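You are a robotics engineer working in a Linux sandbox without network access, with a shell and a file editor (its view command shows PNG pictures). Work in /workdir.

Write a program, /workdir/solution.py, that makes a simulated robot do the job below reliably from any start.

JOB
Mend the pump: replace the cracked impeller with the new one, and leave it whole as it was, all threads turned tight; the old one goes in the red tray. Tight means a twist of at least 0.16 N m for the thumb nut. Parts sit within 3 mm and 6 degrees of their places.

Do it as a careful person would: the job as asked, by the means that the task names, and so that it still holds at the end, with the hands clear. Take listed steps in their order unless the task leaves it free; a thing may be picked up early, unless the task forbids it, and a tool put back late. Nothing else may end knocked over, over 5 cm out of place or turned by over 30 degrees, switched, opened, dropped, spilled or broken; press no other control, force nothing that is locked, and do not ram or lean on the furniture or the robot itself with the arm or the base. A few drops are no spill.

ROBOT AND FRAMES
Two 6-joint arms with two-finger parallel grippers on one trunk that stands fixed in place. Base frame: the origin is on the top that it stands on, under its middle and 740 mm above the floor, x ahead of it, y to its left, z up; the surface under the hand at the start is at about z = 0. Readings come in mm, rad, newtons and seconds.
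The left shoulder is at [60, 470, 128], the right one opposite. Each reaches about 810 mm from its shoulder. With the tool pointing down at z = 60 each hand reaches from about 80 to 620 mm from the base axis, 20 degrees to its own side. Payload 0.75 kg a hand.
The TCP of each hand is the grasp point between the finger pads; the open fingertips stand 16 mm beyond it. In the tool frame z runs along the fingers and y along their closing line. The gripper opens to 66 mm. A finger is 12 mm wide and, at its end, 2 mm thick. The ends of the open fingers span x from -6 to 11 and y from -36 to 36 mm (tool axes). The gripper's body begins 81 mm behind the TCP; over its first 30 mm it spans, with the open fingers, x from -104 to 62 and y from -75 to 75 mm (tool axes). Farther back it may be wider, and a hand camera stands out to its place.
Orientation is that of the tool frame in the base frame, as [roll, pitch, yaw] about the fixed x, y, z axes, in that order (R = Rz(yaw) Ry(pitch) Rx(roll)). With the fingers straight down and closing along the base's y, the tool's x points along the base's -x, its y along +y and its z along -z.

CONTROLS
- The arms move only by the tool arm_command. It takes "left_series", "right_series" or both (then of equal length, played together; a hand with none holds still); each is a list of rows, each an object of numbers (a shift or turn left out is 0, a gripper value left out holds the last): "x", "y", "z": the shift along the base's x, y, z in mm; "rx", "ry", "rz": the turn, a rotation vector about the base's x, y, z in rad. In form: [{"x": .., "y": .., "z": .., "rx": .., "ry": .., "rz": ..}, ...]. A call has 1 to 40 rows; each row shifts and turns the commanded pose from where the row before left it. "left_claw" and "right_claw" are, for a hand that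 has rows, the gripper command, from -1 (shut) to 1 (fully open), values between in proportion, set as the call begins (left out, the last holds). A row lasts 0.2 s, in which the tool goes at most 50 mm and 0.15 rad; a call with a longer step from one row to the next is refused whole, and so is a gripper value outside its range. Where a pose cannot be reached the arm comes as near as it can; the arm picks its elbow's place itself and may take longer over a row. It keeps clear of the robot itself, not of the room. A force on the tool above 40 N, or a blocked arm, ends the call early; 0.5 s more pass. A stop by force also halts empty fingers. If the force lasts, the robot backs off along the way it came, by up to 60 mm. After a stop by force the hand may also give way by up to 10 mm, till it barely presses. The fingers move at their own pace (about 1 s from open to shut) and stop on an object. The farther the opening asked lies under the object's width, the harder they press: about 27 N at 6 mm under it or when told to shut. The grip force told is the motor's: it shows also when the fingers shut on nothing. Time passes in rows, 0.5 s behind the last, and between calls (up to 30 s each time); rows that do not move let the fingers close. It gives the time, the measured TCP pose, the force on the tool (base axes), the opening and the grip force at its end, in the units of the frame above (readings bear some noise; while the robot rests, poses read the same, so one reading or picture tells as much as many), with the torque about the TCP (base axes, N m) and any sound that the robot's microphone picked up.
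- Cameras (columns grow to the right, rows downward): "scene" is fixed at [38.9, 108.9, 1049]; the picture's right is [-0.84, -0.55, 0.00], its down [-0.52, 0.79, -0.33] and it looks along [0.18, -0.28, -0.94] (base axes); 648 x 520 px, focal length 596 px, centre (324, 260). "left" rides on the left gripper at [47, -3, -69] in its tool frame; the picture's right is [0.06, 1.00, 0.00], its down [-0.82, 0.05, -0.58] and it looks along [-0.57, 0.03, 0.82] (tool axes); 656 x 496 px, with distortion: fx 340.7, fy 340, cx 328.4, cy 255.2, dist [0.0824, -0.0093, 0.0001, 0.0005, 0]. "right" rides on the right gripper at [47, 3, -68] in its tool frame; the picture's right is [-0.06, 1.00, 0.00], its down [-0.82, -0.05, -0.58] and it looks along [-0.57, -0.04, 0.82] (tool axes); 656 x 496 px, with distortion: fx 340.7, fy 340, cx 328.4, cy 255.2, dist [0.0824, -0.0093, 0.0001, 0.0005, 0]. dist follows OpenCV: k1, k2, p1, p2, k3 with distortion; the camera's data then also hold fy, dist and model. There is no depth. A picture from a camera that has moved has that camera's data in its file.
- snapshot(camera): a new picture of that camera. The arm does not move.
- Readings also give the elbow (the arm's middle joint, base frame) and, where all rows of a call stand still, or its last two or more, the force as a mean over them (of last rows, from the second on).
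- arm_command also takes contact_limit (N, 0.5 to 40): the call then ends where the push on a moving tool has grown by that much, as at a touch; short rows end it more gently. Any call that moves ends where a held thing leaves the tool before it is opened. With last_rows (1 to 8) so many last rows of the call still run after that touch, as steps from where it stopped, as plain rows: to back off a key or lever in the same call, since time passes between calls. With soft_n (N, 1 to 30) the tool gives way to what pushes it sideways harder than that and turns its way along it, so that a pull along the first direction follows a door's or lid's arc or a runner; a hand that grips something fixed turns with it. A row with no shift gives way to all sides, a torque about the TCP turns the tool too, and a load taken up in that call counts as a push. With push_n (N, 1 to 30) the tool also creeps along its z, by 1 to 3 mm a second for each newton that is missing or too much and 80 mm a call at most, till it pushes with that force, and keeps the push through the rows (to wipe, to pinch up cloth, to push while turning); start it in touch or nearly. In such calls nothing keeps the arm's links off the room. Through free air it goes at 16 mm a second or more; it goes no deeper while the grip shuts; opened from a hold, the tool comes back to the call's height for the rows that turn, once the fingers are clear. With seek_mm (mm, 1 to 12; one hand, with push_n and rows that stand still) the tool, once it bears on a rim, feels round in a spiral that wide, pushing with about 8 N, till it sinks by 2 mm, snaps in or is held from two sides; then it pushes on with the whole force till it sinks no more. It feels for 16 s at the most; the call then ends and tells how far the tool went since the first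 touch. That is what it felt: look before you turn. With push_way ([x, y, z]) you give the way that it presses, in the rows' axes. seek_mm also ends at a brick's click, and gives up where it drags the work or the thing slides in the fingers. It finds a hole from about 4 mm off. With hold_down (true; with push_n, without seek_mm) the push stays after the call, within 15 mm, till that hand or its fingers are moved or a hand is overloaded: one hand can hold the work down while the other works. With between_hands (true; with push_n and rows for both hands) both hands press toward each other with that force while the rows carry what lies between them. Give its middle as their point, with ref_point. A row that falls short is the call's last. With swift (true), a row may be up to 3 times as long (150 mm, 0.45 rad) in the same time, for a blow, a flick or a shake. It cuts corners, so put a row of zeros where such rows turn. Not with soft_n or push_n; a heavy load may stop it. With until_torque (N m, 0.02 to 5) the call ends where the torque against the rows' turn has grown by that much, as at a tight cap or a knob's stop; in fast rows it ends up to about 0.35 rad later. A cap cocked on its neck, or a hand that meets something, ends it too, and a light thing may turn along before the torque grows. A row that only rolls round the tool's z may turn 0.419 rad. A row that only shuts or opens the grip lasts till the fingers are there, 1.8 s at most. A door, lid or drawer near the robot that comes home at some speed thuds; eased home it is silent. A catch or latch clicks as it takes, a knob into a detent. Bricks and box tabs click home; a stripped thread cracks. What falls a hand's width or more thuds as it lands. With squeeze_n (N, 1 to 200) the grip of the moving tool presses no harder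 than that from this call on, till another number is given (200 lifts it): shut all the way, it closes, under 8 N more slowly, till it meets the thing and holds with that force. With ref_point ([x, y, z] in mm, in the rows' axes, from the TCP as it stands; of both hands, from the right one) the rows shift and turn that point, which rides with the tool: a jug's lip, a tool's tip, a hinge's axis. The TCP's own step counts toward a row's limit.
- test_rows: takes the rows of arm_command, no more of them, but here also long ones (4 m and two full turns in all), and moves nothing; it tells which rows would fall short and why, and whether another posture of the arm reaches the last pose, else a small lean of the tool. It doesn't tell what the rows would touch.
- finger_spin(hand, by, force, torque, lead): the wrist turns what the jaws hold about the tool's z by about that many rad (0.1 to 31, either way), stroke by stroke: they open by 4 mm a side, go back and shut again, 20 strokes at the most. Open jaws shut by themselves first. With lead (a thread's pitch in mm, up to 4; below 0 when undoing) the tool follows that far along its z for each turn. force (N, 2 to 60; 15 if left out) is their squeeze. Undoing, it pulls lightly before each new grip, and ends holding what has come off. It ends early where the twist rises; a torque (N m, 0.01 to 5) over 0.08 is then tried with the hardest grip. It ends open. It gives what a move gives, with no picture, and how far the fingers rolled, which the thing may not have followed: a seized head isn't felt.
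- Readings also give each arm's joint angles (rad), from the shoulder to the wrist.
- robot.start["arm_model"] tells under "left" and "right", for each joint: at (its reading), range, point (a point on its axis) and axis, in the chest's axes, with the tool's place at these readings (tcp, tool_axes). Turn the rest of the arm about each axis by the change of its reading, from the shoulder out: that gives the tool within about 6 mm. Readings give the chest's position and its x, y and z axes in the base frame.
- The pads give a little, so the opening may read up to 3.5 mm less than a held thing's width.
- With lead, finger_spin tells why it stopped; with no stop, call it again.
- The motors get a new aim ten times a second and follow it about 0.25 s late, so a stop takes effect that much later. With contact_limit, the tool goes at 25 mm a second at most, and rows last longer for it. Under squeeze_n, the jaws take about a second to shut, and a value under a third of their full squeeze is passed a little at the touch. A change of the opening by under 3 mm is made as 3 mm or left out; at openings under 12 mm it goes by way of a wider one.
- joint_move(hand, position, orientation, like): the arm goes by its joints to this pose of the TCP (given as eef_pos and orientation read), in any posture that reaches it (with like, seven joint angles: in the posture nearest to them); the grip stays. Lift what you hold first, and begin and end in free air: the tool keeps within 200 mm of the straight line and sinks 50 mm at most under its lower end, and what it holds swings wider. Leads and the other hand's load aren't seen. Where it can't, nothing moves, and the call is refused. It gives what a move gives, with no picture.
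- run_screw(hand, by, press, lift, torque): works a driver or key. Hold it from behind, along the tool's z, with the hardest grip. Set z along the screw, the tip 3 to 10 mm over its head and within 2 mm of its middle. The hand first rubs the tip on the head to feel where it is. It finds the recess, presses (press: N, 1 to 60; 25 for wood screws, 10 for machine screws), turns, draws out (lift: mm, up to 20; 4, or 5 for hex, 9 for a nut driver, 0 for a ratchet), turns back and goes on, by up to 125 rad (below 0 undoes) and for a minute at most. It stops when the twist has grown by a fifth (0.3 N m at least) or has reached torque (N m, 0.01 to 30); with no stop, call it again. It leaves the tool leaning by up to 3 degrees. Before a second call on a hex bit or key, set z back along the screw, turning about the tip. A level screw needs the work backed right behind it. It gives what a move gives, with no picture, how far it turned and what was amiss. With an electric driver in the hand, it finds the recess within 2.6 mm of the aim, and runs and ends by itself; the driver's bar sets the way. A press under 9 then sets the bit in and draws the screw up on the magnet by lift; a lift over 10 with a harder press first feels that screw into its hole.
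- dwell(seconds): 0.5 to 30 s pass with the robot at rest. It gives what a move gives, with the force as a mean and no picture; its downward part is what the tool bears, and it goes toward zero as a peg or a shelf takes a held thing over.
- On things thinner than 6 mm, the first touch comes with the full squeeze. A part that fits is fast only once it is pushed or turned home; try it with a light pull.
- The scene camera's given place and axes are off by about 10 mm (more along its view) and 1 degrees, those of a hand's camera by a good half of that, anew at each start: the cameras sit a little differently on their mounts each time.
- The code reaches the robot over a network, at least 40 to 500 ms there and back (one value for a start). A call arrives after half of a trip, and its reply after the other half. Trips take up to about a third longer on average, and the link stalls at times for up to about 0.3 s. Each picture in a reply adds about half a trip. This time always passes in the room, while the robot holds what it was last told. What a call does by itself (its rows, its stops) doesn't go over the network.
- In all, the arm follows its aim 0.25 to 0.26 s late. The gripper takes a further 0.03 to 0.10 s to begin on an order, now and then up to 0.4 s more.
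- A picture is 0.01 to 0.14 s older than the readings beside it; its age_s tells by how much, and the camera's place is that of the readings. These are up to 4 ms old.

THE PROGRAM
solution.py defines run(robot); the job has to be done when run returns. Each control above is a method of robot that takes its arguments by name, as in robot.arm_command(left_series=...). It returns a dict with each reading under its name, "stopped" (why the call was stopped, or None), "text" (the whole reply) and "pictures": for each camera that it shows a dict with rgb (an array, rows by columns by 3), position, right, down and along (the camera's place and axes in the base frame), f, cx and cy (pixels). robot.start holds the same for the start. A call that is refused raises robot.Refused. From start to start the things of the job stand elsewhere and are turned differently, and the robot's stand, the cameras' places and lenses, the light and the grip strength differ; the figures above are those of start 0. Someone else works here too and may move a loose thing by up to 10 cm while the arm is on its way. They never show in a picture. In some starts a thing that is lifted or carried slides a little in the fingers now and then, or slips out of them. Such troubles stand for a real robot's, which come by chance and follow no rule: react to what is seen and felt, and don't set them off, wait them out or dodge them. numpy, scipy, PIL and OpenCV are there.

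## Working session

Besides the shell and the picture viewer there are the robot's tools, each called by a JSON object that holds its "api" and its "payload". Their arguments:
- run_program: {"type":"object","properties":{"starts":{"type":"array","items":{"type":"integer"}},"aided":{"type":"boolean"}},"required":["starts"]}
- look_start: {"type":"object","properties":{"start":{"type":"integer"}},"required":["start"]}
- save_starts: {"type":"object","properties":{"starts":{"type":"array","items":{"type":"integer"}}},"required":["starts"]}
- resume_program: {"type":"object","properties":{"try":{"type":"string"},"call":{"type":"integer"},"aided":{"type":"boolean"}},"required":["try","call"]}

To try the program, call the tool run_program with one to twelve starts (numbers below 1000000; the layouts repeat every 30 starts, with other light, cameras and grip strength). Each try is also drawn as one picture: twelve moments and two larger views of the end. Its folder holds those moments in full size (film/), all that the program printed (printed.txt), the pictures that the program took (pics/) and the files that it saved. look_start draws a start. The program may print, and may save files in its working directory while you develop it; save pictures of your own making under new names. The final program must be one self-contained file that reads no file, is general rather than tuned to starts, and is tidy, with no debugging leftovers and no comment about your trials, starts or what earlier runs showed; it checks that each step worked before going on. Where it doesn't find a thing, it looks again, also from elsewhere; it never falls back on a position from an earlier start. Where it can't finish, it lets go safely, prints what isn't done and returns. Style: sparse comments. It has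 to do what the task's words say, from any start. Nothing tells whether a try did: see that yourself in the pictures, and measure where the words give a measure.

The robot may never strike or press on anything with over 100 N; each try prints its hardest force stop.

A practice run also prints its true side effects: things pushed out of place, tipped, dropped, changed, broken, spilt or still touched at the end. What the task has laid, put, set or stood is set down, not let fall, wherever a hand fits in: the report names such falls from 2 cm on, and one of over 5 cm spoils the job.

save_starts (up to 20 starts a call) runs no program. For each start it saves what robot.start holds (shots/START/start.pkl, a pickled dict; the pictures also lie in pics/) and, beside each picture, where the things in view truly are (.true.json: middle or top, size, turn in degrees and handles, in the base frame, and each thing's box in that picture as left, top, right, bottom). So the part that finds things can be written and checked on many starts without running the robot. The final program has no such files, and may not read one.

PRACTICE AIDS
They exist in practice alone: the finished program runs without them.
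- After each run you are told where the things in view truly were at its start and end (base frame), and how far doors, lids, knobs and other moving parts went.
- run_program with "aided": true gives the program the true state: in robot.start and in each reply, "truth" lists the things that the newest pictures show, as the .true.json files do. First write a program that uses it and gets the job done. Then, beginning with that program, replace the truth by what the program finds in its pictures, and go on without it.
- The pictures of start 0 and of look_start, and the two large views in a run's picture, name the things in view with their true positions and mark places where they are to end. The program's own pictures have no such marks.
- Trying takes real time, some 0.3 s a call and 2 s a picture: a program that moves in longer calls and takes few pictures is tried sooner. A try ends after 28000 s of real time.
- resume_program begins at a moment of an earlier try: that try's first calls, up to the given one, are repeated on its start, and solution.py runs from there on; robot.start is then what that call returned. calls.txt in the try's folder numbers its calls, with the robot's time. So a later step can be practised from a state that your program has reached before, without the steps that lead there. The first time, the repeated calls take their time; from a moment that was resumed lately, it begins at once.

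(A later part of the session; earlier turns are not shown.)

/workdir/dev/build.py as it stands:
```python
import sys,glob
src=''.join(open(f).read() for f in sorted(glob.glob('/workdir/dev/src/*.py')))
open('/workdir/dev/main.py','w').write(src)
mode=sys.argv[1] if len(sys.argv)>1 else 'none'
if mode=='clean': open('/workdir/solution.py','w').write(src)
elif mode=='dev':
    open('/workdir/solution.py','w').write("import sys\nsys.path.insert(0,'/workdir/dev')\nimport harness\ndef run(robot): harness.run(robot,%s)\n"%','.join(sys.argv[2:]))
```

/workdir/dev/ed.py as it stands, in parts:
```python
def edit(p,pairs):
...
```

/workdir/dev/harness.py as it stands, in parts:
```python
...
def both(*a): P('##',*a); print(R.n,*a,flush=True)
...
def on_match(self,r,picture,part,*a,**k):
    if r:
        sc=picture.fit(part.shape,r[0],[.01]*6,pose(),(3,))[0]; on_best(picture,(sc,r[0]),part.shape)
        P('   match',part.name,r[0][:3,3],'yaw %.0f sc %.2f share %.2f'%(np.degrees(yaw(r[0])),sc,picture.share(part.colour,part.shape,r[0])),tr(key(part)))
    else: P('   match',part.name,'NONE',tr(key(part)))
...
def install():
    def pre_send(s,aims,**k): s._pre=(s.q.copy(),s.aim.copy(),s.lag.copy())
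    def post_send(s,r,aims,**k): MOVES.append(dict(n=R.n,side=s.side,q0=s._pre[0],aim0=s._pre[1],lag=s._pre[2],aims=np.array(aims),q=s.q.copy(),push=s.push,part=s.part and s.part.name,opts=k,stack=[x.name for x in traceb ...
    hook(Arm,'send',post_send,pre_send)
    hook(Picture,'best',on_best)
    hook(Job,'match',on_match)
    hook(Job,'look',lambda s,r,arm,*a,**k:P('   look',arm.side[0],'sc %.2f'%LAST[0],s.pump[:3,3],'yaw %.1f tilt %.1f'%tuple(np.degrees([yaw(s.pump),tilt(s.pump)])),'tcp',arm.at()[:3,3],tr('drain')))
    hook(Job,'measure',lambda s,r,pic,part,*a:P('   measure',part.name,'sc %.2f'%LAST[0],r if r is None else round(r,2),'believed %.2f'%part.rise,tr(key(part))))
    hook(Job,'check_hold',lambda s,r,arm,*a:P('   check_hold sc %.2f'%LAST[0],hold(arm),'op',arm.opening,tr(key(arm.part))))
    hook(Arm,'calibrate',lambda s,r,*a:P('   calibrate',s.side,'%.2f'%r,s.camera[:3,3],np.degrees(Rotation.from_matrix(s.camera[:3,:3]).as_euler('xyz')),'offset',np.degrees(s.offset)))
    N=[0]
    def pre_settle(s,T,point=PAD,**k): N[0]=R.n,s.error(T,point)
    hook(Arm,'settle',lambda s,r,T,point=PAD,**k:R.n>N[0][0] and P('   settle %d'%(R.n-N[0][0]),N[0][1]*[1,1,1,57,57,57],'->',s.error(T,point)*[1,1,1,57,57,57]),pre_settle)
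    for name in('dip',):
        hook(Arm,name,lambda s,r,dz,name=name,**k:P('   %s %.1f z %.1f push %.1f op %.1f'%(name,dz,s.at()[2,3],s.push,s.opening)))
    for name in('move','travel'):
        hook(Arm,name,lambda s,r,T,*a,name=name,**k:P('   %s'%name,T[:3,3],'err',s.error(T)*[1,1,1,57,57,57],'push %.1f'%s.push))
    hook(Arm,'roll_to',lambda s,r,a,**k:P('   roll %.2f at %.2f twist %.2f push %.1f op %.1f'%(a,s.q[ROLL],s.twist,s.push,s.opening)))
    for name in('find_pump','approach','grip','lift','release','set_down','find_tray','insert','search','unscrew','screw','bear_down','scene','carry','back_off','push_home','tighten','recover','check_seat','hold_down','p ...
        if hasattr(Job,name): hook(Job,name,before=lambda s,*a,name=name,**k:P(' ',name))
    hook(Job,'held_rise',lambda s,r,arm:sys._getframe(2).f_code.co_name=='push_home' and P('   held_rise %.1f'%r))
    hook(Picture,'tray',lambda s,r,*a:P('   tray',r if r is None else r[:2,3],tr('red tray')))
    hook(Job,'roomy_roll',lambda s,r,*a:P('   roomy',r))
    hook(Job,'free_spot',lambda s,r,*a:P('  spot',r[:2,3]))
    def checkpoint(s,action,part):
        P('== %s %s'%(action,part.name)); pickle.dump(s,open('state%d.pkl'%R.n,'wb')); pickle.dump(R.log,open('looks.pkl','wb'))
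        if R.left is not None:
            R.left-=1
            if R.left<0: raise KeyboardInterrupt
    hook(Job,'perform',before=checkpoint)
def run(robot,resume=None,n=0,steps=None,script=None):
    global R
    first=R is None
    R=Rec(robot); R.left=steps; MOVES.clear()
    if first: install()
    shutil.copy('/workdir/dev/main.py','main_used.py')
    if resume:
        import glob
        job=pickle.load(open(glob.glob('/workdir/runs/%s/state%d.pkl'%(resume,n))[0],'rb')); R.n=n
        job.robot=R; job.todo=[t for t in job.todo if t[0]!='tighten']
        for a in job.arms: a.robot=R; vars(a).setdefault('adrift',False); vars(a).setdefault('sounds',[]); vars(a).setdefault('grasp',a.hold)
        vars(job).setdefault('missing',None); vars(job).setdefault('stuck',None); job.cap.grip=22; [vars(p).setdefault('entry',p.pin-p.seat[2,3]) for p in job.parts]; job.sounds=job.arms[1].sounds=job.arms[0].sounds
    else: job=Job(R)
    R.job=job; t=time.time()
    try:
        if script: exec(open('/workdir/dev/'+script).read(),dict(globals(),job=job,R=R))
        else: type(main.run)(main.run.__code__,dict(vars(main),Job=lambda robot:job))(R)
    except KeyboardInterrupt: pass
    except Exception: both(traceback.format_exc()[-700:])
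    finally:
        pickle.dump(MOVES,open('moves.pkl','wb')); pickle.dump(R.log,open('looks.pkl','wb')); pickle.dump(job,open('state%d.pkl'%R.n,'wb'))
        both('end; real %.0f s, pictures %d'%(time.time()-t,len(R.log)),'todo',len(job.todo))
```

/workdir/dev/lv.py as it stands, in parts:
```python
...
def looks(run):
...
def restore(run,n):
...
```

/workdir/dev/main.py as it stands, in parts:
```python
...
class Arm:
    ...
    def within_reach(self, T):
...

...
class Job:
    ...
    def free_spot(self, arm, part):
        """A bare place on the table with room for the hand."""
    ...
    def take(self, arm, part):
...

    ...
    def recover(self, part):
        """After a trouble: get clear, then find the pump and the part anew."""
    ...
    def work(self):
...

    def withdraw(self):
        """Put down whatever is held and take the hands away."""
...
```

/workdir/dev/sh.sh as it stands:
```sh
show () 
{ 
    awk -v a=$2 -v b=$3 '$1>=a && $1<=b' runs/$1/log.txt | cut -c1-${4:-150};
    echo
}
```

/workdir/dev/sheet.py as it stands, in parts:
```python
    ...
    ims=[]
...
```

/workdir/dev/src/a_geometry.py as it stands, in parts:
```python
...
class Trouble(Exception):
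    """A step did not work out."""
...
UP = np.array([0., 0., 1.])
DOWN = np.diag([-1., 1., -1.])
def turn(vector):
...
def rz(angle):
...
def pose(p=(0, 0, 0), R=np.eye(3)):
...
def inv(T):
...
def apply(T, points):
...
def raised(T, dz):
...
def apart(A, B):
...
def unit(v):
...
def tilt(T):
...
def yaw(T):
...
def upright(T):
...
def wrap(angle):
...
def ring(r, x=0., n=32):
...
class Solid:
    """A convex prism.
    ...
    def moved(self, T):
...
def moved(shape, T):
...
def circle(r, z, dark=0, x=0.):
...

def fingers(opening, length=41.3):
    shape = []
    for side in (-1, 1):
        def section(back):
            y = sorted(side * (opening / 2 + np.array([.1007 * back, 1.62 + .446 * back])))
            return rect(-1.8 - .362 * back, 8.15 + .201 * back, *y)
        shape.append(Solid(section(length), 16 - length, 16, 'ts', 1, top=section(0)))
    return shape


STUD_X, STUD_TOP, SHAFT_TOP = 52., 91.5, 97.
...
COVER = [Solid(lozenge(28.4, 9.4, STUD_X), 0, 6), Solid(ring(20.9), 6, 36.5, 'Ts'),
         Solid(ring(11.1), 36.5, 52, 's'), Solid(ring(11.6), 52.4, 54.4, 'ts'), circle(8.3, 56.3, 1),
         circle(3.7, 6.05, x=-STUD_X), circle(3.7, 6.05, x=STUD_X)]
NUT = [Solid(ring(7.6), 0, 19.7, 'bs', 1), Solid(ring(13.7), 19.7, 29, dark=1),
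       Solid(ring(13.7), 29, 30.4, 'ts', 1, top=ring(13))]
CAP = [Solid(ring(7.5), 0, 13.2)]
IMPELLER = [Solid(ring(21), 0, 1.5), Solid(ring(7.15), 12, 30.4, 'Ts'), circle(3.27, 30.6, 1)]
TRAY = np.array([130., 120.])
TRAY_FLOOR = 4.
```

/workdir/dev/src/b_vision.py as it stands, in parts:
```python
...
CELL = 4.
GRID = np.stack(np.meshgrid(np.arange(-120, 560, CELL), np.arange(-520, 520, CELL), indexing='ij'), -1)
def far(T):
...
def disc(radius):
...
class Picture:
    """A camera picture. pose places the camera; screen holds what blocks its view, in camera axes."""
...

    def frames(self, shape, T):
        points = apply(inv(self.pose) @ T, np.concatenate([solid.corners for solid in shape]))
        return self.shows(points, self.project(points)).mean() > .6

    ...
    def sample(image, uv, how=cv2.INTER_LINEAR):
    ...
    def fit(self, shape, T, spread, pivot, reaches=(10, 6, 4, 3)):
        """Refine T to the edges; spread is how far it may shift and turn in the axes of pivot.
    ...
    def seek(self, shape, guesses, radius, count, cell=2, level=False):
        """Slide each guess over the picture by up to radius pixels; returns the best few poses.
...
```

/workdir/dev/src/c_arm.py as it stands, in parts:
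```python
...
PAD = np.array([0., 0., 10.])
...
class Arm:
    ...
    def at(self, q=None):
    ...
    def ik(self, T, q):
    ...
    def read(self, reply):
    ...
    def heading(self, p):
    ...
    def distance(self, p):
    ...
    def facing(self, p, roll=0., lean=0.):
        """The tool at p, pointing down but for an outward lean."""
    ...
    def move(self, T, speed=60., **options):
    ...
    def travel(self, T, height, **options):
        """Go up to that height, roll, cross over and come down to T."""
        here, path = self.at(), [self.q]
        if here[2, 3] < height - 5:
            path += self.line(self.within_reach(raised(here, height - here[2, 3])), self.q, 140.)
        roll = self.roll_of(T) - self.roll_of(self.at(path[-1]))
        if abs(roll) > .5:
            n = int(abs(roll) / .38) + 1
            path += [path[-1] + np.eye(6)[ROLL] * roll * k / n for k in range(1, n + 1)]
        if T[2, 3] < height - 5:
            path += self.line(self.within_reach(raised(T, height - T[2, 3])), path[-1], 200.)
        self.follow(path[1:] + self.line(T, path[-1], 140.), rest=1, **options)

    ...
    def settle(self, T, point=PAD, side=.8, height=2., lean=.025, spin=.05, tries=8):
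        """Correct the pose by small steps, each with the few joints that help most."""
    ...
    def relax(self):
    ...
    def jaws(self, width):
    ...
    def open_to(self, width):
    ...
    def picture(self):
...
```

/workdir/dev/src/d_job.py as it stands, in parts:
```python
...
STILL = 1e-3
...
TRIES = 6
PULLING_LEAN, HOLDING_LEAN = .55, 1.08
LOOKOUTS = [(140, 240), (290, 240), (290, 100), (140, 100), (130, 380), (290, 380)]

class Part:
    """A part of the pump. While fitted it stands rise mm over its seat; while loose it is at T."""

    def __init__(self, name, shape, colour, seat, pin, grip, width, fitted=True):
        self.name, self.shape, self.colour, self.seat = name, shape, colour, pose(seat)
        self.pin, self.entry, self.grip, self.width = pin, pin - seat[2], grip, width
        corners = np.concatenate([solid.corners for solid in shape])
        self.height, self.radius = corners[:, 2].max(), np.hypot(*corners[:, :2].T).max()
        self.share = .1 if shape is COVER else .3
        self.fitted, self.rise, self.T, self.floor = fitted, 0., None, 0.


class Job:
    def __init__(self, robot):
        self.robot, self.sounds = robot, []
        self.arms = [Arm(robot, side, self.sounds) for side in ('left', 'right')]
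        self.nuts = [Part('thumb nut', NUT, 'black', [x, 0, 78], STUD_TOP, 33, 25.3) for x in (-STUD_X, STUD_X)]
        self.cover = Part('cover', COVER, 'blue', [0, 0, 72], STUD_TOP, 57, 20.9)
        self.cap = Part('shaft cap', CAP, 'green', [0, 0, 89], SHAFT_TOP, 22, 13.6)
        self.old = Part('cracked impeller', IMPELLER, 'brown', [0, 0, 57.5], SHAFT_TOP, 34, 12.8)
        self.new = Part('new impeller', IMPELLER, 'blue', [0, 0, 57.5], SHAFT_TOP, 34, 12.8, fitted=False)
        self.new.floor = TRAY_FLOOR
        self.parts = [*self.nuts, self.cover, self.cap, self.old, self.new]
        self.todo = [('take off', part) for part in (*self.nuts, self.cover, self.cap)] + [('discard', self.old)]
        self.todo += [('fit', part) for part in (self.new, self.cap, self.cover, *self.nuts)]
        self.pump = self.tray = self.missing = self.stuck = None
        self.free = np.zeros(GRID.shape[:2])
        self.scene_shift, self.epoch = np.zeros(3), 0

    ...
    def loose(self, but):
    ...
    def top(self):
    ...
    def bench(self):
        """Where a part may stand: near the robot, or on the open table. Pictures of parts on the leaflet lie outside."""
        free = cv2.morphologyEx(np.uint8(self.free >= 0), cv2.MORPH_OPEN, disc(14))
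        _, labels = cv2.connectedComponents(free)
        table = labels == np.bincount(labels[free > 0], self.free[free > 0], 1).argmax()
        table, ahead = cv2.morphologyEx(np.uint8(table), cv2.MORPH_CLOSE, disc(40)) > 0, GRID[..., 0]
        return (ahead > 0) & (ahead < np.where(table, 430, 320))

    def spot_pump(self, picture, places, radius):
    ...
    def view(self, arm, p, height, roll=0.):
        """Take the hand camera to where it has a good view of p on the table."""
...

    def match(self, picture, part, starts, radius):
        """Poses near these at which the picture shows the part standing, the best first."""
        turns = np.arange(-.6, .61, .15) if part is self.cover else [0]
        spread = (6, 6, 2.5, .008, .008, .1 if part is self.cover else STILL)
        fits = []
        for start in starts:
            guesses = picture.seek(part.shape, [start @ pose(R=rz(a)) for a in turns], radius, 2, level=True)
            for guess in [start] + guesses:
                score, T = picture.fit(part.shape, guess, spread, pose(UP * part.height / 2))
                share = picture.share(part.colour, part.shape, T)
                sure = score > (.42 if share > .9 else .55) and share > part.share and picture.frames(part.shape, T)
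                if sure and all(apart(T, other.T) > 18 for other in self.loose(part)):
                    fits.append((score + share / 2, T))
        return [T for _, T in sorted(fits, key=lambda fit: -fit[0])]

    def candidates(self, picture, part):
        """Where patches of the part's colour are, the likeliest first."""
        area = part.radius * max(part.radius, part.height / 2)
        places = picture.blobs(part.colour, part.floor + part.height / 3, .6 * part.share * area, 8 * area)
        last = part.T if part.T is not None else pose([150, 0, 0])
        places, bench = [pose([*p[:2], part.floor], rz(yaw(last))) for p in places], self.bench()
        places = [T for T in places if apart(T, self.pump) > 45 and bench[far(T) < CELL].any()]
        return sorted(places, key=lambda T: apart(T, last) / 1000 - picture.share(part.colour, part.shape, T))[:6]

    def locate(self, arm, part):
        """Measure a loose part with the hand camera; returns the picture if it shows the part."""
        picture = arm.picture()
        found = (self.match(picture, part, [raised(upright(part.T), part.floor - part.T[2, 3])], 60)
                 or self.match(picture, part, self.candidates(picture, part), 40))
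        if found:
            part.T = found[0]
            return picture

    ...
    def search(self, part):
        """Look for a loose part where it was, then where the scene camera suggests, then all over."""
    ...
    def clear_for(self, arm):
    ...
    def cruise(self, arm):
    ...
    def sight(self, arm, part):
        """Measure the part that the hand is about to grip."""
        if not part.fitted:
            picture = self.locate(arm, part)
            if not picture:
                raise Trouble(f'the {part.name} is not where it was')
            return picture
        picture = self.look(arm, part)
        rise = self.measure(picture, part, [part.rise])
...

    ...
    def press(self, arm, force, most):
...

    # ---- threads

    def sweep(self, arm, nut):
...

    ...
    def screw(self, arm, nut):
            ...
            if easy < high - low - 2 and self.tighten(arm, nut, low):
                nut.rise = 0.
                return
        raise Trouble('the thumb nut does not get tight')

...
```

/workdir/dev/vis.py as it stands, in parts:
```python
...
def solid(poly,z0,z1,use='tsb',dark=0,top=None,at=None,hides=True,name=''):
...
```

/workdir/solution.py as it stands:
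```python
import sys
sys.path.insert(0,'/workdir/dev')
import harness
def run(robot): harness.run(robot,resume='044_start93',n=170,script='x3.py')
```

View /workdir/dev/a.png

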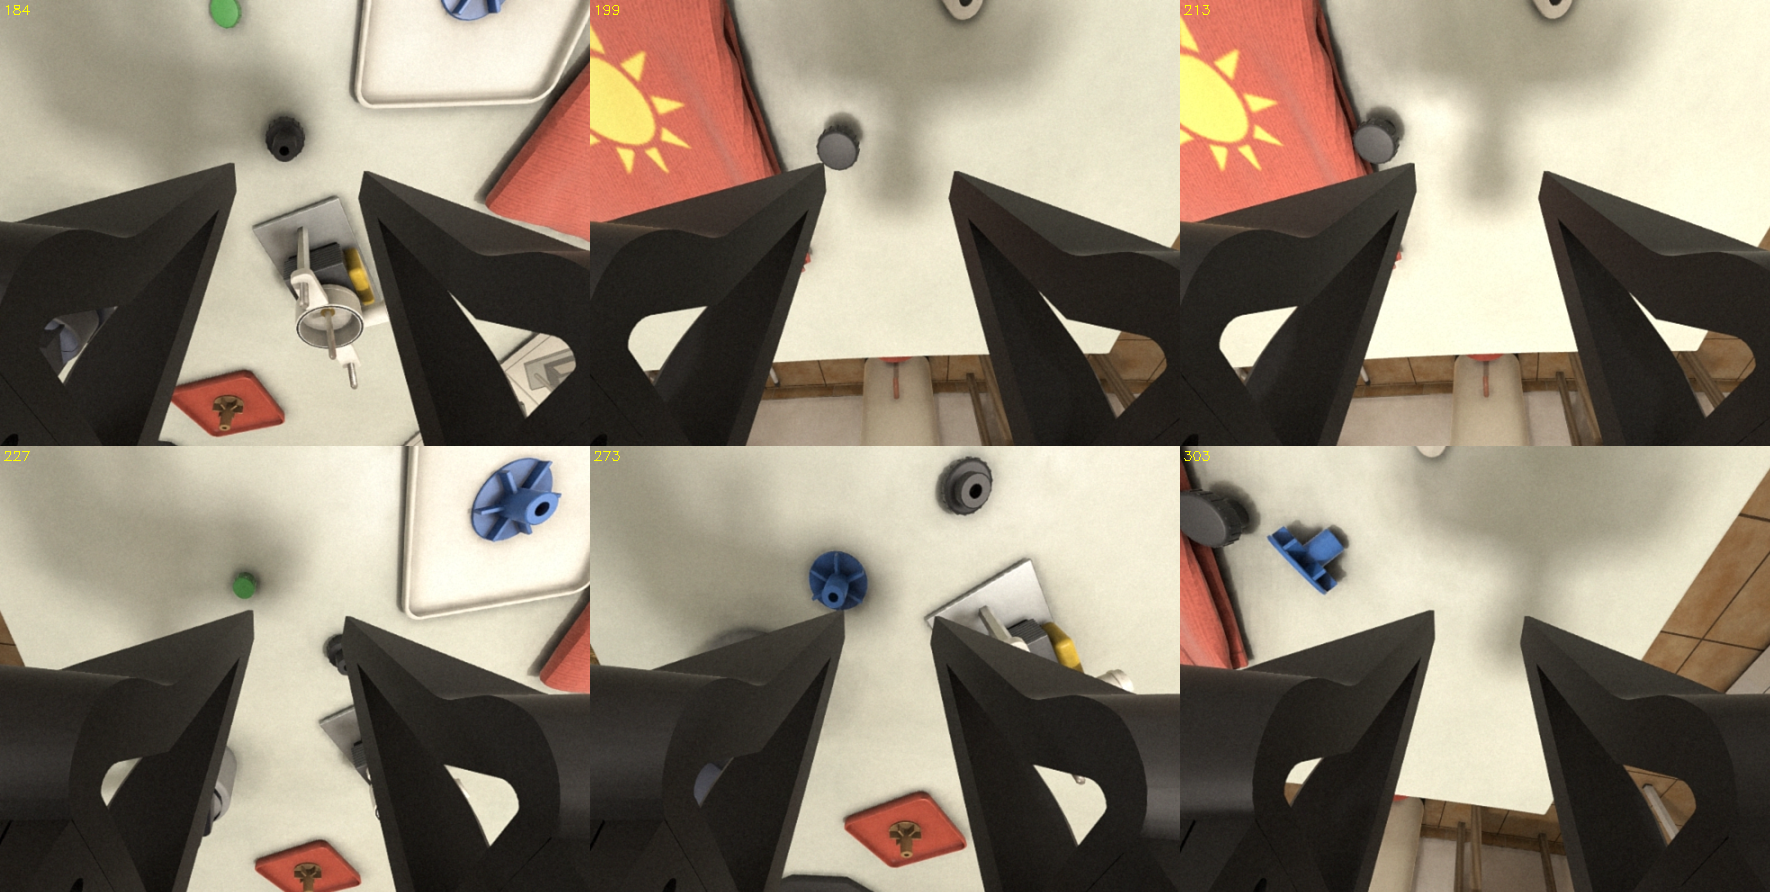

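```bash
cd /workdir/dev; cp -r src src_045; python - <<'E'
from ed import edit
edit('a_geometry.py',[
('''def fingers(opening''','''def bore(r):
    return circle(r, 0, 1).moved(pose(R=DOWN))


def fingers(opening'''),
('''       Solid(ring(13.7), 29, 30.4, 'ts', 1, top=ring(13))]
CAP = [Solid(ring(7.5), 0, 13.2)]
IMPELLER = [Solid(ring(21), 0, 1.5), Solid(ring(7.15), 12, 30.4, 'Ts'), circle(3.27, 30.6, 1)]
''','''       Solid(ring(13.7), 29, 30.4, 'ts', 1, top=ring(13)), bore(3.2)]
CAP = [Solid(ring(7.5), 0, 13.2), bore(3.2)]
IMPELLER = [Solid(ring(21), 0, 1.5), Solid(ring(7.15), 12, 30.4, 'Ts'), circle(3.27, 30.6, 1), bore(3.27)]
'''),
])
edit('d_job.py',[
(('class Part:','class Job:'),'''class Part:
    """A part of the pump. While fitted it stands rise mm over its seat; while loose it is at T.

    tumbles: for each tilt at which it may lie after a fall, where along its axis it is gripped then.
    """

    def __init__(self, name, shape, colour, seat, pin, grip, width, tumbles=()):
        self.name, self.shape, self.colour, self.seat = name, shape, colour, pose(seat)
        self.pin, self.entry, self.grip, self.width = pin, pin - seat[2], grip, width
        self.corners = np.concatenate([solid.corners for solid in shape])
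        self.height, self.radius = self.corners[:, 2].max(), np.hypot(*self.corners[:, :2].T).max()
        self.middle, self.tumbles, self.stances = UP * self.height / 2, dict(tumbles), [0.]
        self.share = .1 if shape is COVER else .3
        self.fitted, self.rise, self.T, self.floor = True, 0., None, 0.

    def resting(self, T, tipped=0., turned=0.):
        """Its pose on its floor, with its middle where T has it."""
        R = rz(yaw(T) + turned) @ turn([0, tipped, 0])
        p = apply(T, self.middle) - R @ self.middle
        return pose([*p[:2], self.floor - (self.corners @ R[2]).min()], R)


'''),
(("        self.nuts = [Part(","        self.parts = ["),'''        self.nuts = [Part('thumb nut', NUT, 'black', [x, 0, 78], STUD_TOP, 33, 25.3, {1.3: 25, np.pi: 7})
                     for x in (-STUD_X, STUD_X)]
        self.cover = Part('cover', COVER, 'blue', [0, 0, 72], STUD_TOP, 57, 20.9)
        self.cap = Part('shaft cap', CAP, 'green', [0, 0, 89], SHAFT_TOP, 22, 13.6, {1.57: 6.6, np.pi: 3})
        self.old, self.new = (Part(name, IMPELLER, colour, [0, 0, 57.5], SHAFT_TOP, 34, 12.8, {2.08: 4})
                              for name, colour in (('cracked impeller', 'brown'), ('new impeller', 'blue')))
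        self.new.fitted, self.new.floor = False, TRAY_FLOOR
'''),
('''        table, ahead = cv2.morphologyEx(np.uint8(table), cv2.MORPH_CLOSE, disc(40)) > 0, GRID[..., 0]
        return (ahead > 0) & (ahead < np.where(table, 430, 320))
''','''        table = cv2.erode(cv2.dilate(np.uint8(table), disc(50)), disc(28)) > 0
        return abs(GRID[..., 0] - 170) < np.where(table, 260, 150)
'''),
(('    def match(self','    def candidates'),'''    def match(self, picture, part, places, radius):
        """Poses near these at which the picture shows the part, the best first."""
        fits = []
        for place, tipped in itertools.product(places, part.stances):
            turns, sway, spin = [0], .008, STILL
            if part is self.cover:
                turns, spin = np.arange(-1.5, 1.6, .15), .1
            elif 0 < tipped < np.pi:
                turns, sway, spin = np.arange(0, 6.2, .3), .05, .2
            guesses = [part.resting(place, tipped, a) for a in turns]
            for guess in [part.resting(place, tipped), *picture.seek(part.shape, guesses, radius, 2 + 2 * (sway > .01), level=True)]:
                pivot = inv(guess) @ pose(apply(guess, part.middle))
                score, T = picture.fit(part.shape, guess, (6, 6, 2.5, sway, sway, spin), pivot)
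                share, bore_shows = picture.share(part.colour, part.shape, T), apply(inv(T), picture.pose[:3, 3])[2] < 0
                sure = score > (.42 if share > .9 else .55) and share > part.share and picture.frames(part.corners, T)
                if sure and all(apart(T, other.T) > 18 for other in self.loose(part)):
                    fits.append((score + share / 2 + .05 * bore_shows, T))
        return [T for _, T in sorted(fits, key=lambda fit: -fit[0])]

'''),
('''        found = (self.match(picture, part, [raised(upright(part.T), part.floor - part.T[2, 3])], 60)
                 or self.match(picture, part, self.candidates(picture, part), 40))
''','''        found = self.match(picture, part, [part.T], 60) or self.match(picture, part, self.candidates(picture, part), 40)
'''),
('''    # ---- threads
''','''    # ---- fallen parts

    def tipping_spot(self, arm, part):
        """A place with room for the hand to lean toward the shoulder and away from it."""
        room, reach = np.float32(self.room(part)), far(pose(arm.shoulder))
        outward = unit(GRID - arm.shoulder[:2])
        cells = [(GRID + d * outward - GRID[0, 0])[..., ::-1] / CELL for d in (-110, -55, 0, 55, 110)]
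        score = np.min([Picture.sample(room, cell) for cell in cells], 0) - abs(reach - 370)
        return pose([*GRID[np.unravel_index(score.argmax(), score.shape)], 0])

    def shift(self, arm, part, grasp, drop):
        """Take a fallen part with the tool turned as grasp, and put it down with the pads over drop, turned as that."""
        def goal(back=0):
            along = part.tumbles[min(part.tumbles, key=lambda tipped: abs(tipped - tilt(part.T)))]
            return pose(apply(part.T, UP * along) + 2 * UP, grasp) @ pose(-PAD - UP * back)

        arm.travel(goal(60), self.cruise(arm), **arm.jaws(2 * part.radius + 14))
        for back in (25, 0):
            self.sight(arm, part)
            arm.move(goal(back), 25, contact_limit=14)
            arm.settle(goal(back), side=1.5, tries=3)
        arm.relax()
        drop = drop @ pose(-PAD)
        drop = raised(drop, -apply(drop @ inv(arm.at()) @ part.T, part.corners)[:, 2].min())
        arm.ik(drop, arm.q)
        hold = inv(arm.at()) @ part.T
        arm.open_to(0)
        if arm.opening < 10:
            raise Trouble(f'the fingers missed the {part.name}')
        arm.travel(raised(drop, 40), 70 if apart(drop, arm.at()) < 60 else self.top() + 50)
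        arm.move(raised(drop, 8))
        touch = arm.push + 3.5
        arm.move(raised(drop, -1), 25, free=False)
        self.press(arm, touch, 4)
        part.T, part.floor = arm.at() @ hold, 0.
        arm.relax()
        arm.open_to(arm.opening + 14)
        arm.move(arm.at() @ pose(-50 * UP), 40)

    def stand_up(self, part):
        """Lay a fallen part where there is room, its top toward the shoulder, and tip it up from there."""
        arm, spot = min(self.arms, key=lambda arm: arm.distance(part.T[:3, 3])), None
        self.clear_for(arm)
        for _ in range(8):
            self.view(arm, part.T[:3, 3], 85)
            self.sight(arm, part)
            p, tipped = part.T[:3, 3], tilt(part.T)
            if tipped < .3:
                part.stances = [0.]
                return
            askew = wrap(np.arctan2(*-part.T[1::-1, 2]) - arm.heading(p)) * (tipped < 2.8)
            if spot is not None and apart(part.T, spot) < 50 and abs(askew) < .6:
                grasp = rz(askew) @ arm.facing(p, 0., TIPPING_LEAN)[:3, :3]
                drop = arm.facing(spot[:3, 3], 0., TIPPING_LEAN - min(tipped, 1.4))
            else:
                roll, spot = wrap(2 * askew) / 2, self.tipping_spot(arm, part)
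                grasp, drop = arm.facing(p, roll)[:3, :3], arm.facing(spot[:3, 3], np.clip(roll - askew, -2.6, 2.6))
            self.shift(arm, part, grasp, drop)
        raise Trouble(f'the {part.name} does not stand up')

    # ---- threads
'''),
('PULLING_LEAN, HOLDING_LEAN = .55, 1.08','PULLING_LEAN, HOLDING_LEAN, TIPPING_LEAN = .55, 1.08, .78'),
('''            if not part.fitted:
                self.search(part)

    def perform''','''            if not part.fitted:
                part.stances = [0., *part.tumbles]
                self.search(part)
                self.stand_up(part)

    def perform'''),
('''                nut.rise = 0.
                return
''','''                nut.rise = 0.
                return print(f'Thumb nut tightened with {arm.twist:.2f} N m.')
'''),
])
edit('b_vision.py',[
('''    def frames(self, shape, T):
        points = apply(inv(self.pose) @ T, np.concatenate([solid.corners for solid in shape]))
''','''    def frames(self, points, T):
        points = apply(inv(self.pose) @ T, points)
''')])
edit('c_arm.py',[
('''path[-1], 200.)''','''path[-1], 110. if self.part else 200.)''')])
s=open('harness.py').read()
s=s.replace("def run(robot,resume","""def upgrade(job):
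    vars(job).setdefault('missing',None); vars(job).setdefault('stuck',None)
    fresh=object.__new__(Job); real=main.Arm; main.Arm=lambda *a:None; Job.__init__(fresh,None); main.Arm=real
    for p,f in zip(job.parts,fresh.parts):
        for k,v in vars(f).items():
            if k not in ('fitted','rise','T','floor','stances') or k not in vars(p): setattr(p,k,v)
def run(robot,resume""")
s=s.replace("vars(job).setdefault('missing',None); vars(job).setdefault('stuck',None); job.cap.grip=22; [vars(p).setdefault('entry',p.pin-p.seat[2,3]) for p in job.parts];","upgrade(job);")
s=s.replace("'hold_down','pull_cap')","'hold_down','pull_cap','stand_up','shift')").replace("'yaw %.0f sc %.2f share %.2f'%(np.degrees(yaw(r[0])),","'yaw %.0f tilt %.0f sc %.2f share %.2f'%(np.degrees(yaw(r[0])),np.degrees(tilt(r[0])),")
open('harness.py','w').write(s)
s=open('lv.py').read().replace("vars(job).setdefault('missing',None)","upgrade(job)"); open('lv.py','w').write(s)
E
python build.py none
cat > an30.py <<'E'
import sys,re,glob,multiprocessing as mp,time
from lv import *
def one(d):
    run='%d.%s'%(int(d.split('/')[-1][:3]),d.split('start')[-1]); out=[]; done=set()
    for line in open(d+'/log.txt'):
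        m=re.match(r'\s*(\d+)\s+\d+\s+match (.*?) \[(.*?)\]',line)
        if not m or m[2]=='cover' or int(m[1]) not in looks(run) or m[1] in done: continue
        n=int(m[1]); done.add(m[1]); job,arm,pic,l=restore(run,n)
        if arm is None: continue
        p=np.array(m[3].split(),float)
        part=min([q for q in job.parts if q.name==m[2] and q.T is not None],key=lambda q:np.hypot(*(q.T[:2,3]-p[:2])))
        res=[]
        for st in [0.,*part.tumbles]:
            part.stances=[st]; f=job.match(pic,part,[pose(p)],30)
            if f:
                T=f[0]; sc=pic.fit(part.shape,T,[.01]*6,pose(),(3,))[0]; res.append(round(sc+pic.share(part.colour,part.shape,T)/2+.05*(apply(inv(T),pic.pose[:3,3])[2]<0),2))
            else: res.append(0)
        out.append((m[2],res,run,n,int(arm.at()[2,3]),l['stack'][-4]))
    return out
if __name__=='__main__':
    with mp.Pool(2) as p: res=sum(p.map(one,sorted(glob.glob('/workdir/runs/044_*'))),[])
    for name in ('new impeller','cracked impeller','shaft cap','thumb nut'):
        r=[x for x in res if x[0]==name]; m=np.array([x[1][0]-max(x[1][1:]) for x in r])
        print(name,len(r),'margin',np.percentile(m,[0,5,25,50]).round(2).tolist())
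        for x,mm in zip(r,m):
            if mm<.05: print('   ',[float(v) for v in x[1]],x[2:])
E
time python an30.py
```

```text
multiprocessing.pool.RemoteTraceback: 
"""
Traceback (most recent call last):
  File "/workdir/dev/an30.py", line 11, in one
    part=min([q for q in job.parts if q.name==m[2] and q.T is not None],key=lambda q:np.hypot(*(q.T[:2,3]-p[:2])))
ValueError: min() iterable argument is empty
"""

The above exception was the direct cause of the following exception:

Traceback (most recent call last):
  File "/workdir/dev/an30.py", line 21, in <module>
    with mp.Pool(2) as p: res=sum(p.map(one,sorted(glob.glob('/workdir/runs/044_*'))),[])
                                  ~~~~~^^^^^^^^^^^^^^^^^^^^^^^^^^^^^^^^^^^^^^^^^^^^^^
ValueError: min() iterable argument is empty

real	0m0.713s
user	0m0.753s
sys	0m0.185s
```

```bash
cd /workdir/dev; sed -i 's/if q.name==m\[2\] and q.T is not None\],key=lambda q:np.hypot(\*(q.T\[:2,3\]-p\[:2\])))/if q.name==m[2]],key=lambda q:999 if q.T is None else np.hypot(*(q.T[:2,3]-p[:2])))/' an30.py; time python an30.py 2>&1 | tail -70
```

```text
new impeller 49 margin [-1.04, 0.0, 0.39, 1.3]
    [0.0, 1.04] ('44.107', 18, 179, 'run')
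    [0.0, 0.0] ('44.109', 18, 179, 'run')
    [0.0, 0.0] ('44.110', 18, 175, 'run')
    [0.0, 0.0] ('44.81', 18, 172, 'run')
    [0.0, 0.0] ('44.86', 18, 177, 'run')
    [0.0, 0.0] ('44.88', 18, 177, 'run')
    [0.0, 0.0] ('44.90', 18, 177, 'run')
    [0.0, 0.0] ('44.91', 18, 179, 'run')
    [0.0, 0.0] ('44.98', 18, 179, 'run')
cracked impeller 12 margin [1.15, 1.15, 1.18, 1.23]
shaft cap 42 margin [0.07, 0.12, 0.16, 0.19]
thumb nut 89 margin [0.0, 0.36, 1.28, 1.32]
    [0.0, 0.0, 0.0] ('44.91', 286, 33, 'approach')
    [0.0, 0.0, 0.0] ('44.91', 295, 167, 'recover')
real	0m23.193s
user	0m43.024s
sys	0m0.902s
```

```bash
cd /workdir; cat > dev/x4.py <<'E'
import os,json
plan=json.load(open('/workdir/dev/plan.json'))
rng=np.random.default_rng(plan['seed'])
for name,lean,height in plan['drops']:
    part={'n0':job.nuts[0],'n1':job.nuts[1],'cap':job.cap,'new':job.new,'cover':job.cover}[name]
    P('== drop',name)
    arm=min(job.arms,key=lambda a:a.distance(part.T[:3,3]))
    job.clear_for(arm); job.take(arm,part)
    spot=job.free_spot(arm,part)
    T=arm.facing([*spot[:2,3],height+part.grip],0.,lean)@pose(R=rz(rng.uniform(-1.2,1.2)))
    arm.travel(arm.within_reach(T),job.cruise(arm))
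    part.T=arm.at()@arm.hold; arm.open_to(part.width+20); arm.part=None; part.floor=0.
    job.view(arm,spot[:3,3],150); arm.picture()
    both('dropped',name,spot[:2,3],tr(key(part)))
    for again in range(3):
        try: job.recover(part); break
        except Trouble as e: both('trouble',e)
    both('after',name,part.T[:3,3],tr(key(part)))
if plan.get('finish'): job.work()
job.withdraw()
E
echo '{"seed":1,"drops":[["n0",0.8,70],["cap",1.0,70],["new",1.1,90],["n1",0.5,120]]}' > dev/plan.json
python dev/build.py dev resume=\'044_start93\' n=170 script=\'x4.py\'
```

```text
(no output)
```

{"api": "resume_program", "payload": {"try": "044_start93", "call": 170, "aided": true}}

```text
start 93: the program ran to its end; ended at 731 s after 239 calls; force stops 0; side effects: none; picture: runs/047_start93/film.png
truly, at the start (base frame, mm): drain pump middle [207.0, 58.0, 49.0], turned -49.0 degrees; new impeller middle [206.0, 281.0, 20.0], turned -162.0 degrees; pump cover middle [203.0, 55.0, 100.0], turned -49.0 degrees; shaft cap middle [203.0, 55.0, 96.0], turned -49.0 degrees; thumb nut middle [169.0, 94.0, 93.0], turned -49.0 degrees; thumb nut middle [237.0, 15.0, 93.0], turned -49.0 degrees; red tray top [169.0, -221.0, 4.0], turned -51.0 degrees; small red t-shirt middle [396.0, 254.0, 11.0], its own corners (two of the hem, then the upper outer ends) [[505.0, 281.0, 12.0], [505.0, 207.0, 8.0], [426.0, 188.0, 9.0], [424.0, 319.0, 11.0]], the middle of its top edge [508.0, 259.0, 8.0], 27% lying open; spares tray middle [206.0, 281.0, 7.0], turned -72.0 degrees; red tray middle [169.0, -221.0, 7.0], turned -51.0 degrees; pump leaflet middle [555.0, -123.0, 133.0], turned -89.0 degrees
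truly, at the end (base frame, mm): drain pump middle [208.0, 58.0, 49.0], turned -48.0 degrees; new impeller middle [98.0, 108.0, 16.0], turned 118.0 degrees; pump cover middle [266.0, 458.0, 28.0], turned 19.0 degrees; shaft cap middle [-46.0, 152.0, 7.0], turned -127.0 degrees; thumb nut middle [164.0, 135.0, 12.0], turned -108.0 degrees; cracked impeller middle [167.0, -219.0, 20.0], turned -54.0 degrees; red tray top [169.0, -221.0, 4.0], turned -51.0 degrees; spares tray middle [206.0, 281.0, 7.0], turned -72.0 degrees; red tray middle [169.0, -221.0, 7.0], turned -51.0 degrees; small red t-shirt middle [396.0, 254.0, 11.0], its own corners (two of the hem, then the upper outer ends) [[505.0, 281.0, 12.0], [505.0, 207.0, 8.0], [426.0, 188.0, 9.0], [424.0, 319.0, 11.0]], the middle of its top edge [508.0, 259.0, 8.0], 27% lying open
184 dropped n0 [132. 160.] thumb_n[104,238,16]/-121/180 thumb_n[351,88,16]/-120/0
193 trouble the left arm was stopped
257 after n0 [428.  518.5  -0.5] thumb_n[430,521,16]/-140/0 thumb_n[351,88,16]/-120/0
275 dropped cap [ 76. 200.] shaft_c[-46,152,7]/-127/0
285 after cap [-57.3 145.2  -0.7] shaft_c[-46,152,7]/-127/0
300 dropped new [ 80. 200.] new_imp[26,300,14]/18/120
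346 after new [ 89.5 100.1   0.4] new_imp[98,108,16]/118/0
362 dropped n1 [ 76. 240.] thumb_n[164,135,12]/-108/72
375 trouble the left arm was stopped
389 trouble the left arm was stopped
405 trouble the left arm was stopped
405 after n1 [142.1 125.8   7. ] thumb_n[164,135,12]/-108/72
409 end; real 610 s, pictures 66 todo 5
```

```bash
cd /workdir; . dev/sh.sh; show 047_start93 184 257 190 | grep -v "look\|calibrate"; show 047_start93 362 390 190 | grep -v "look\|calibrate"
```

```text
184  342 ## dropped n0 [132. 160.] thumb_n[104,238,16]/-121/180 thumb_n[351,88,16]/-120/0
184  342   recover
184  342   back_off
186  344    move [124.2 188.7 159.9] err [0.8 0.1 0.6 0.1 0.  0. ] push -2.6
186  344   find_pump
187  347    travel [179.2  95.2 250. ] err [-0.4 -0.4  3.1 -0.1  0.2  0.1] push -2.4
188  347   check_seat
189  349    travel [162.5  90.7 164. ] err [ 1.2  0.5  1.9 -0.3 -0.4 -0. ] push 1.3
190  349    measure thumb nut sc 0.28 None believed 10.29 thumb_n[104,238,16]/-121/180 thumb_n[351,88,16]/-120/0
190  349   search
191  352    travel [130.3 172.4 170. ] err [-1.   0.9 -1.5  0.1  0.  -0. ] push 0.4
192  352    match thumb nut NONE thumb_n[104,238,16]/-121/180 thumb_n[351,88,16]/-120/0
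192  352    match thumb nut [-16.9  19.8   8. ] yaw 60 tilt 74 sc 0.58 share 0.86 thumb_n[104,238,16]/-121/180 thumb_n[351,88,16]/-120/0
192  352   stand_up
193  355 !! arm_command ["left hand out of reach, approached as far as the arm can: row 9 (row 9: the arm would meet the robot's body; short by 14.0 mm and 0.017 rad)"]
193  355 ## trouble the left arm was stopped
193  355   recover
193  355   back_off
195  358    move [-24.3 133.4 127.8] err [ 3.   3.7 -3.9  1.2 -0.2  0.2] push -2.0
196  358   find_pump
197  362    travel [181.1  96.9 250. ] err [ 1.7  0.4  1.4  0.3 -0.2  0.3] push -3.1
198  362   check_seat
199  365    travel [162.4  90.4 164.4] err [-1.5  1.1  2.5 -0.2  0.2 -0.1] push 0.7
200  365    measure thumb nut sc 0.23 None believed 10.29 thumb_n[104,238,16]/-121/180 thumb_n[351,88,16]/-120/0
200  365   search
201  368    travel [-28.7 137.  170. ] err [ 1.6 -0.2 -2.7 -0.2 -0.1  0.1] push -0.6
202  368    match thumb nut NONE thumb_n[104,238,16]/-121/180 thumb_n[351,88,16]/-120/0
202  368    match thumb nut NONE thumb_n[104,238,16]/-121/180 thumb_n[351,88,16]/-120/0
202  368   scene
205  375    travel [ 90.  262.9 170. ] err [-0.2  2.  -1.9  0.4  0.1  0.1] push -1.8
206  375    match thumb nut [ 98.9 231.9  30.9] yaw -149 tilt 180 sc 0.87 share 0.99 thumb_n[104,238,16]/-121/180 thumb_n[351,88,16]/-120/0
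206  375   stand_up
207  377    travel [ 96.2 248.7  85. ] err [ 0.5 -1.7  0.3  0.3 -0.1  0.2] push 2.2
208  377    match thumb nut [ 97.6 231.3  32. ] yaw -127 tilt 180 sc 0.82 share 1.00 thumb_n[104,238,16]/-121/180 thumb_n[351,88,16]/-120/0
208  377   shift
209  380    travel [ 97.6 231.3  97. ] err [-0.1  0.2 -1.   0.   0.2 -0.2] push 2.0
210  380    match thumb nut [ 97.9 231.8  31.9] yaw -61 tilt 180 sc 0.74 share 1.00 thumb_n[104,238,16]/-121/180 thumb_n[351,88,16]/-120/0
211  384    move [ 97.9 231.8  61.9] err [ 0.4 -0.3  0.3 -0.1 -0.3 -0. ] push 2.3
212  384    match thumb nut [ 97.3 231.4  32.2] yaw 172 tilt 180 sc 0.77 share 1.00 thumb_n[104,238,16]/-121/180 thumb_n[351,88,16]/-120/0
213  386    move [ 97.3 231.4  37.2] err [-0.6  0.4 -0.2 -0.2 -0.2 -0. ] push 2.5
216  396    travel [428.  516.   75.2] err [-0.3  1.1  0.8  0.1 -0.3 -0.2] push 1.8
217  397    move [428.  516.   43.2] err [-0.1 -0.5 -0.1 -0.1 -0.2  0. ] push 2.0
218  399    move [428.  516.   34.2] err [ 0.5 -0.1 -1.1  0.1 -0.1  0. ] push 5.9
221  404    move [427.8 516.3  85.6] err [-0.1  0.2  1.9  0.1 -0.   0.2] push -2.2
222  405    travel [411.  513.1  85. ] err [ 0.4 -0.9  0.1 -0.  -0.   0. ] push 0.2
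223  405    match thumb nut [428.4 516.5  30.9] yaw -134 tilt 180 sc 0.81 share 0.99 thumb_n[430,519,16]/-33/180 thumb_n[351,88,16]/-120/0
223  405   shift
224  410    travel [379.5 510.4  75.7] err [ 1.4  0.1 -0.8 -0.1  0.5  0. ] push 2.6
225  410    match thumb nut [429.8 515.6  31.6] yaw -34 tilt 180 sc 0.81 share 0.98 thumb_n[430,519,16]/-33/180 thumb_n[351,88,16]/-120/0
226  413    move [405.3 512.5  51.5] err [-0.9  1.3  0.3 -0.4  0.1  0.5] push 1.2
228  415    settle 2 [-0.9  1.3  0.3 -0.4  0.1  0.5] -> [-0.6 -0.5  0.3 -0.1 -0.4 -0.4]
229  415    match thumb nut [430.2 515.   31.3] yaw -108 tilt 180 sc 0.77 share 0.98 thumb_n[430,519,16]/-33/180 thumb_n[351,88,16]/-120/0
230  418    move [423.2 514.2  33.5] err [-0.9 -0.9 -0.   0.1 -0.  -0.2] push 1.8
233  426    travel [433.8 516.7  65. ] err [ 0.2 -1.4  2.5 -0.4 -0.2 -0.3] push 1.0
234  428    move [433.8 516.7  33. ] err [ 0.1 -1.3 -0.2 -0.3 -0.1 -0.1] push 1.0
235  429    move [433.8 516.7  24. ] err [ 0.1 -1.5  0.7 -0.4 -0.2 -0.1] push 2.0
236  430    dip 2.2 z 23.0 push 7.4 op 14.8
239  435    move [462.5 522.6  63.9] err [-1.2 -0.9  0.2 -0.2  0.1 -0. ] push -0.2
240  438    travel [416.1 515.1  85. ] err [-0.1 -1.6  0.9 -0.3  0.1 -0.4] push -0.4
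241  438    match thumb nut [432.2 517.5  12.3] yaw -173 tilt 81 sc 0.74 share 1.00 thumb_n[420,518,13]/-82/90 thumb_n[351,88,16]/-120/0
241  438   shift
242  442    travel [358.8 508.1  67.8] err [-0.1  0.1 -0.2  0.3  0.1 -0.3] push 1.8
243  442    match thumb nut [433.9 517.1   8.4] yaw -172 tilt 75 sc 0.89 share 0.98 thumb_n[420,518,13]/-82/90 thumb_n[351,88,16]/-120/0
244  446    move [385.6 510.4  41.7] err [-1.3 -0.2 -1.5  0.1  0.1 -0.3] push 1.5
245  446    match thumb nut [434.3 516.1   8.6] yaw -172 tilt 77 sc 0.93 share 0.97 thumb_n[420,518,13]/-82/90 thumb_n[351,88,16]/-120/0
246  448    move [403.2 511.7  23.2] err [-0.3  0.6 -0.3 -0.1  0.1  0.1] push 2.8
249  456    travel [433.8 516.7  73.6] err [-1.2 -2.1  0.6 -0.5 -0.  -0.4] push -0.3
250  458    move [433.8 516.7  41.6] err [ 1.3 -1.8 -1.  -0.4 -0.2 -0. ] push 1.5
251  459    move [433.8 516.7  32.6] err [ 1.5 -1.6 -0.5 -0.4 -0.1 -0.1] push 1.1
252  460    dip 3.1 z 32.7 push 7.5 op 25.2
255  465    move [461.  522.4  73.5] err [ 0.2 -0.9  0.3 -0.1 -0.2 -0.1] push -0.3
256  468    travel [405.7 516.3  85. ] err [ 2.3 -1.1 -0.5 -0.2 -0.1 -0.1] push -1.3
257  468    match thumb nut [428.  518.5  -0.5] yaw -173 tilt 0 sc 0.91 share 0.98 thumb_n[430,521,16]/-140/0 thumb_n[351,88,16]/-120/0
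257  468 ## after n0 [428.  518.5  -0.5] thumb_n[430,521,16]/-140/0 thumb_n[351,88,16]/-120/0
257  468 == drop cap
257  468   approach

362  649 ## dropped n1 [ 76. 240.] thumb_n[164,135,12]/-108/72
362  649   recover
362  649   back_off
364  652    move [ 73.  270.3 159.7] err [ 1.5 -1.  -1.1  0.1  0.   0.1] push -1.9
364  652   find_pump
365  655    travel [180.9  96.6 250. ] err [ 2.6  0.4  3.8 -0.4 -0.6  0.1] push -1.9
366  655   check_seat
367  658    travel [230.7   7.  162.3] err [-1.2 -0.8  4.9 -0.1  0.   0.1] push -1.5
368  658    measure thumb nut sc 0.05 None believed 12.01 thumb_n[164,135,12]/-108/72
368  658   search
369  662    travel [ 76.1 257.7 170. ] err [-1.7 -0.5 -4.1  0.5  0.3 -0.5] push 0.3
370  662    match thumb nut NONE thumb_n[164,135,12]/-108/72
370  662    match thumb nut [141.8 121.6   9.2] yaw 3 tilt 77 sc 0.57 share 0.97 thumb_n[164,135,12]/-108/72
370  662   stand_up
371  666    travel [137.9 138.2  85. ] err [ 1.8  1.2  3.8 -0.2 -0.1  0.3] push -0.2
372  666    match thumb nut [142.6 123.8   8.3] yaw 10 tilt 73 sc 0.70 share 1.00 thumb_n[164,135,12]/-108/72
372  666   shift
373  669    travel [166.3 127.8  87.8] err [ 1.6  0.   2.3 -0.2 -0.1 -0. ] push 1.9
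374  669    match thumb nut [142.9 125.4   8.6] yaw 9 tilt 73 sc 0.61 share 0.99 thumb_n[164,135,12]/-108/72
375  672 !! arm_command ["stopped in row 8 (left hand): the force on the tool changed by as much as was asked; the commanded pose now lies on the row's line, as far along as the tool got"]
375  672 ## trouble the left arm was stopped
375  672   recover
375  672   back_off
377  675    move [164.7 128.5 127.8] err [-2.6  5.2 -7.2  0.2  0.1  0.1] push -2.0
378  676   find_pump
379  680    travel [180.8  97.4 250. ] err [ 0.7  1.   1.7 -0.1 -0.3  0.3] push -2.4
380  680   check_seat
381  683    travel [233.2   1.1 154. ] err [-1.1  0.4  2.9 -0.4 -0.1  0.1] push -0.4
382  683    measure thumb nut sc 0.05 None believed 12.01 thumb_n[164,135,12]/-108/72
382  683   search
383  686    travel [134.9 158.5 170. ] err [-1.4  0.8 -0.3  0.3  0.3 -0.3] push 1.4
384  686    match thumb nut [143.6 124.    7.9] yaw 9 tilt 73 sc 0.21 share 0.91 thumb_n[164,135,12]/-108/72
384  686   stand_up
385  688    travel [139.6 140.5  85. ] err [ 0.6  1.3 -0.8  0.2 -0.   0. ] push 1.8
386  688    match thumb nut [142.4 123.7   8.2] yaw 9 tilt 74 sc 0.17 share 0.98 thumb_n[164,135,12]/-108/72
386  688   shift
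387  692    travel [166.6 127.3  87.1] err [ 1.2  0.9 -0.8 -0.1 -0.1 -0.1] push 1.4
388  692    match thumb nut [142.4 125.5   8. ] yaw 9 tilt 75 sc 0.44 share 0.97 thumb_n[164,135,12]/-108/72
389  695 !! arm_command ["stopped in row 11 (left hand): the force on the tool changed by as much as was asked; the commanded pose now lies on the row's line, as far along as the tool got"]
389  695 ## trouble the left arm was stopped
389  695   recover
389  695   back_off
```

```bash
cd /workdir/dev; python lv.py 47.93 3 .9 192 370 372 374 275 285;  . ./sh.sh; cd ..; show 047_start93 300 346 170 | grep -v "look\|calibrate\|move\|settle"
```

```text
300  541 ## dropped new [ 80. 200.] new_imp[26,300,14]/18/120
300  541   recover
300  541   back_off
302  544   find_pump
303  546    travel [180.9  97.1 250. ] err [-1.5  0.9  3.3 -0.3  0.  -0.1] push -2.3
304  546   check_seat
305  550    travel [196.3  49.4 144.9] err [-0.3 -0.1  1.1 -0.3 -0.1 -0.2] push 1.6
306  550    measure new impeller sc 0.47 None believed 0.00 new_imp[26,300,14]/18/120
306  550   search
307  553    travel [ 79.7 204.8 170. ] err [ 0.1 -0.6 -1.9  0.4  0.  -0.1] push -0.2
308  553    match new impeller NONE new_imp[26,300,14]/18/120
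308  553    match new impeller NONE new_imp[26,300,14]/18/120
308  553   scene
311  560    travel [ 26.9 333.5 170. ] err [ 0.   1.  -0.5  0.3 -0.1 -0.3] push 1.9
312  560    match new impeller [ 23.8 305.2  22.1] yaw -114 tilt 120 sc 0.98 share 0.99 new_imp[26,300,14]/18/120
312  560   stand_up
313  562    travel [ 27.5 321.8  85. ] err [ 1.2 -0.6  0.4 -0.1 -0.1  0.2] push 1.9
314  562    match new impeller [ 22.3 304.3  23.8] yaw -114 tilt 120 sc 0.91 share 0.98 new_imp[26,300,14]/18/120
314  562   shift
315  565    travel [ 20.9 301.2  93.8] err [-0.4 -0.7  0.   0.1  0.1  0.2] push 1.3
316  565    match new impeller [ 22.7 305.   22.5] yaw -115 tilt 117 sc 0.85 share 1.00 new_imp[26,300,14]/18/120
318  569    match new impeller [ 22.2 304.1  23.4] yaw -115 tilt 119 sc 0.91 share 1.00 new_imp[26,300,14]/18/120
322  580    travel [ 92.  104.   71.4] err [-0.2 -0.1  2.7 -0.5  0.  -0.1] push 2.3
328  591    travel [ 92.8 118.2  85. ] err [-2.5  0.3  0.3  0.2  0.2  0.4] push 0.1
329  591    match new impeller [ 95.1 100.6  22.3] yaw 127 tilt 122 sc 0.85 share 0.97 new_imp[96,118,14]/-102/120
329  591   shift
330  596    travel [ 63.9 142.9  71.9] err [ 1.4 -0.1 -0.2  0.4 -0.3  0.3] push 2.0
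331  596    match new impeller [94.8 97.7 25.2] yaw 126 tilt 119 sc 0.79 share 0.92 new_imp[96,118,14]/-102/120
333  599    match new impeller [96.4 95.1 23.2] yaw 126 tilt 121 sc 0.81 share 0.91 new_imp[96,118,14]/-102/120
338  611    travel [92.5 98.2 65.2] err [ 0.9  0.6  2.3 -0.2 -0.2  0. ] push 0.0
341  615    dip 2.8 z 20.9 push 6.0 op 40.0
345  623    travel [ 89.5 119.4  85. ] err [ 0.2 -0.9 -1.2  0.   0.2  0.1] push -0.8
346  623    match new impeller [ 89.5 100.1   0.4] yaw 95 tilt 0 sc 0.84 share 0.98 new_imp[98,108,16]/118/0
346  623 ## after new [ 89.5 100.1   0.4] new_imp[98,108,16]/118/0
346  623 == drop n1
346  623   approach
```

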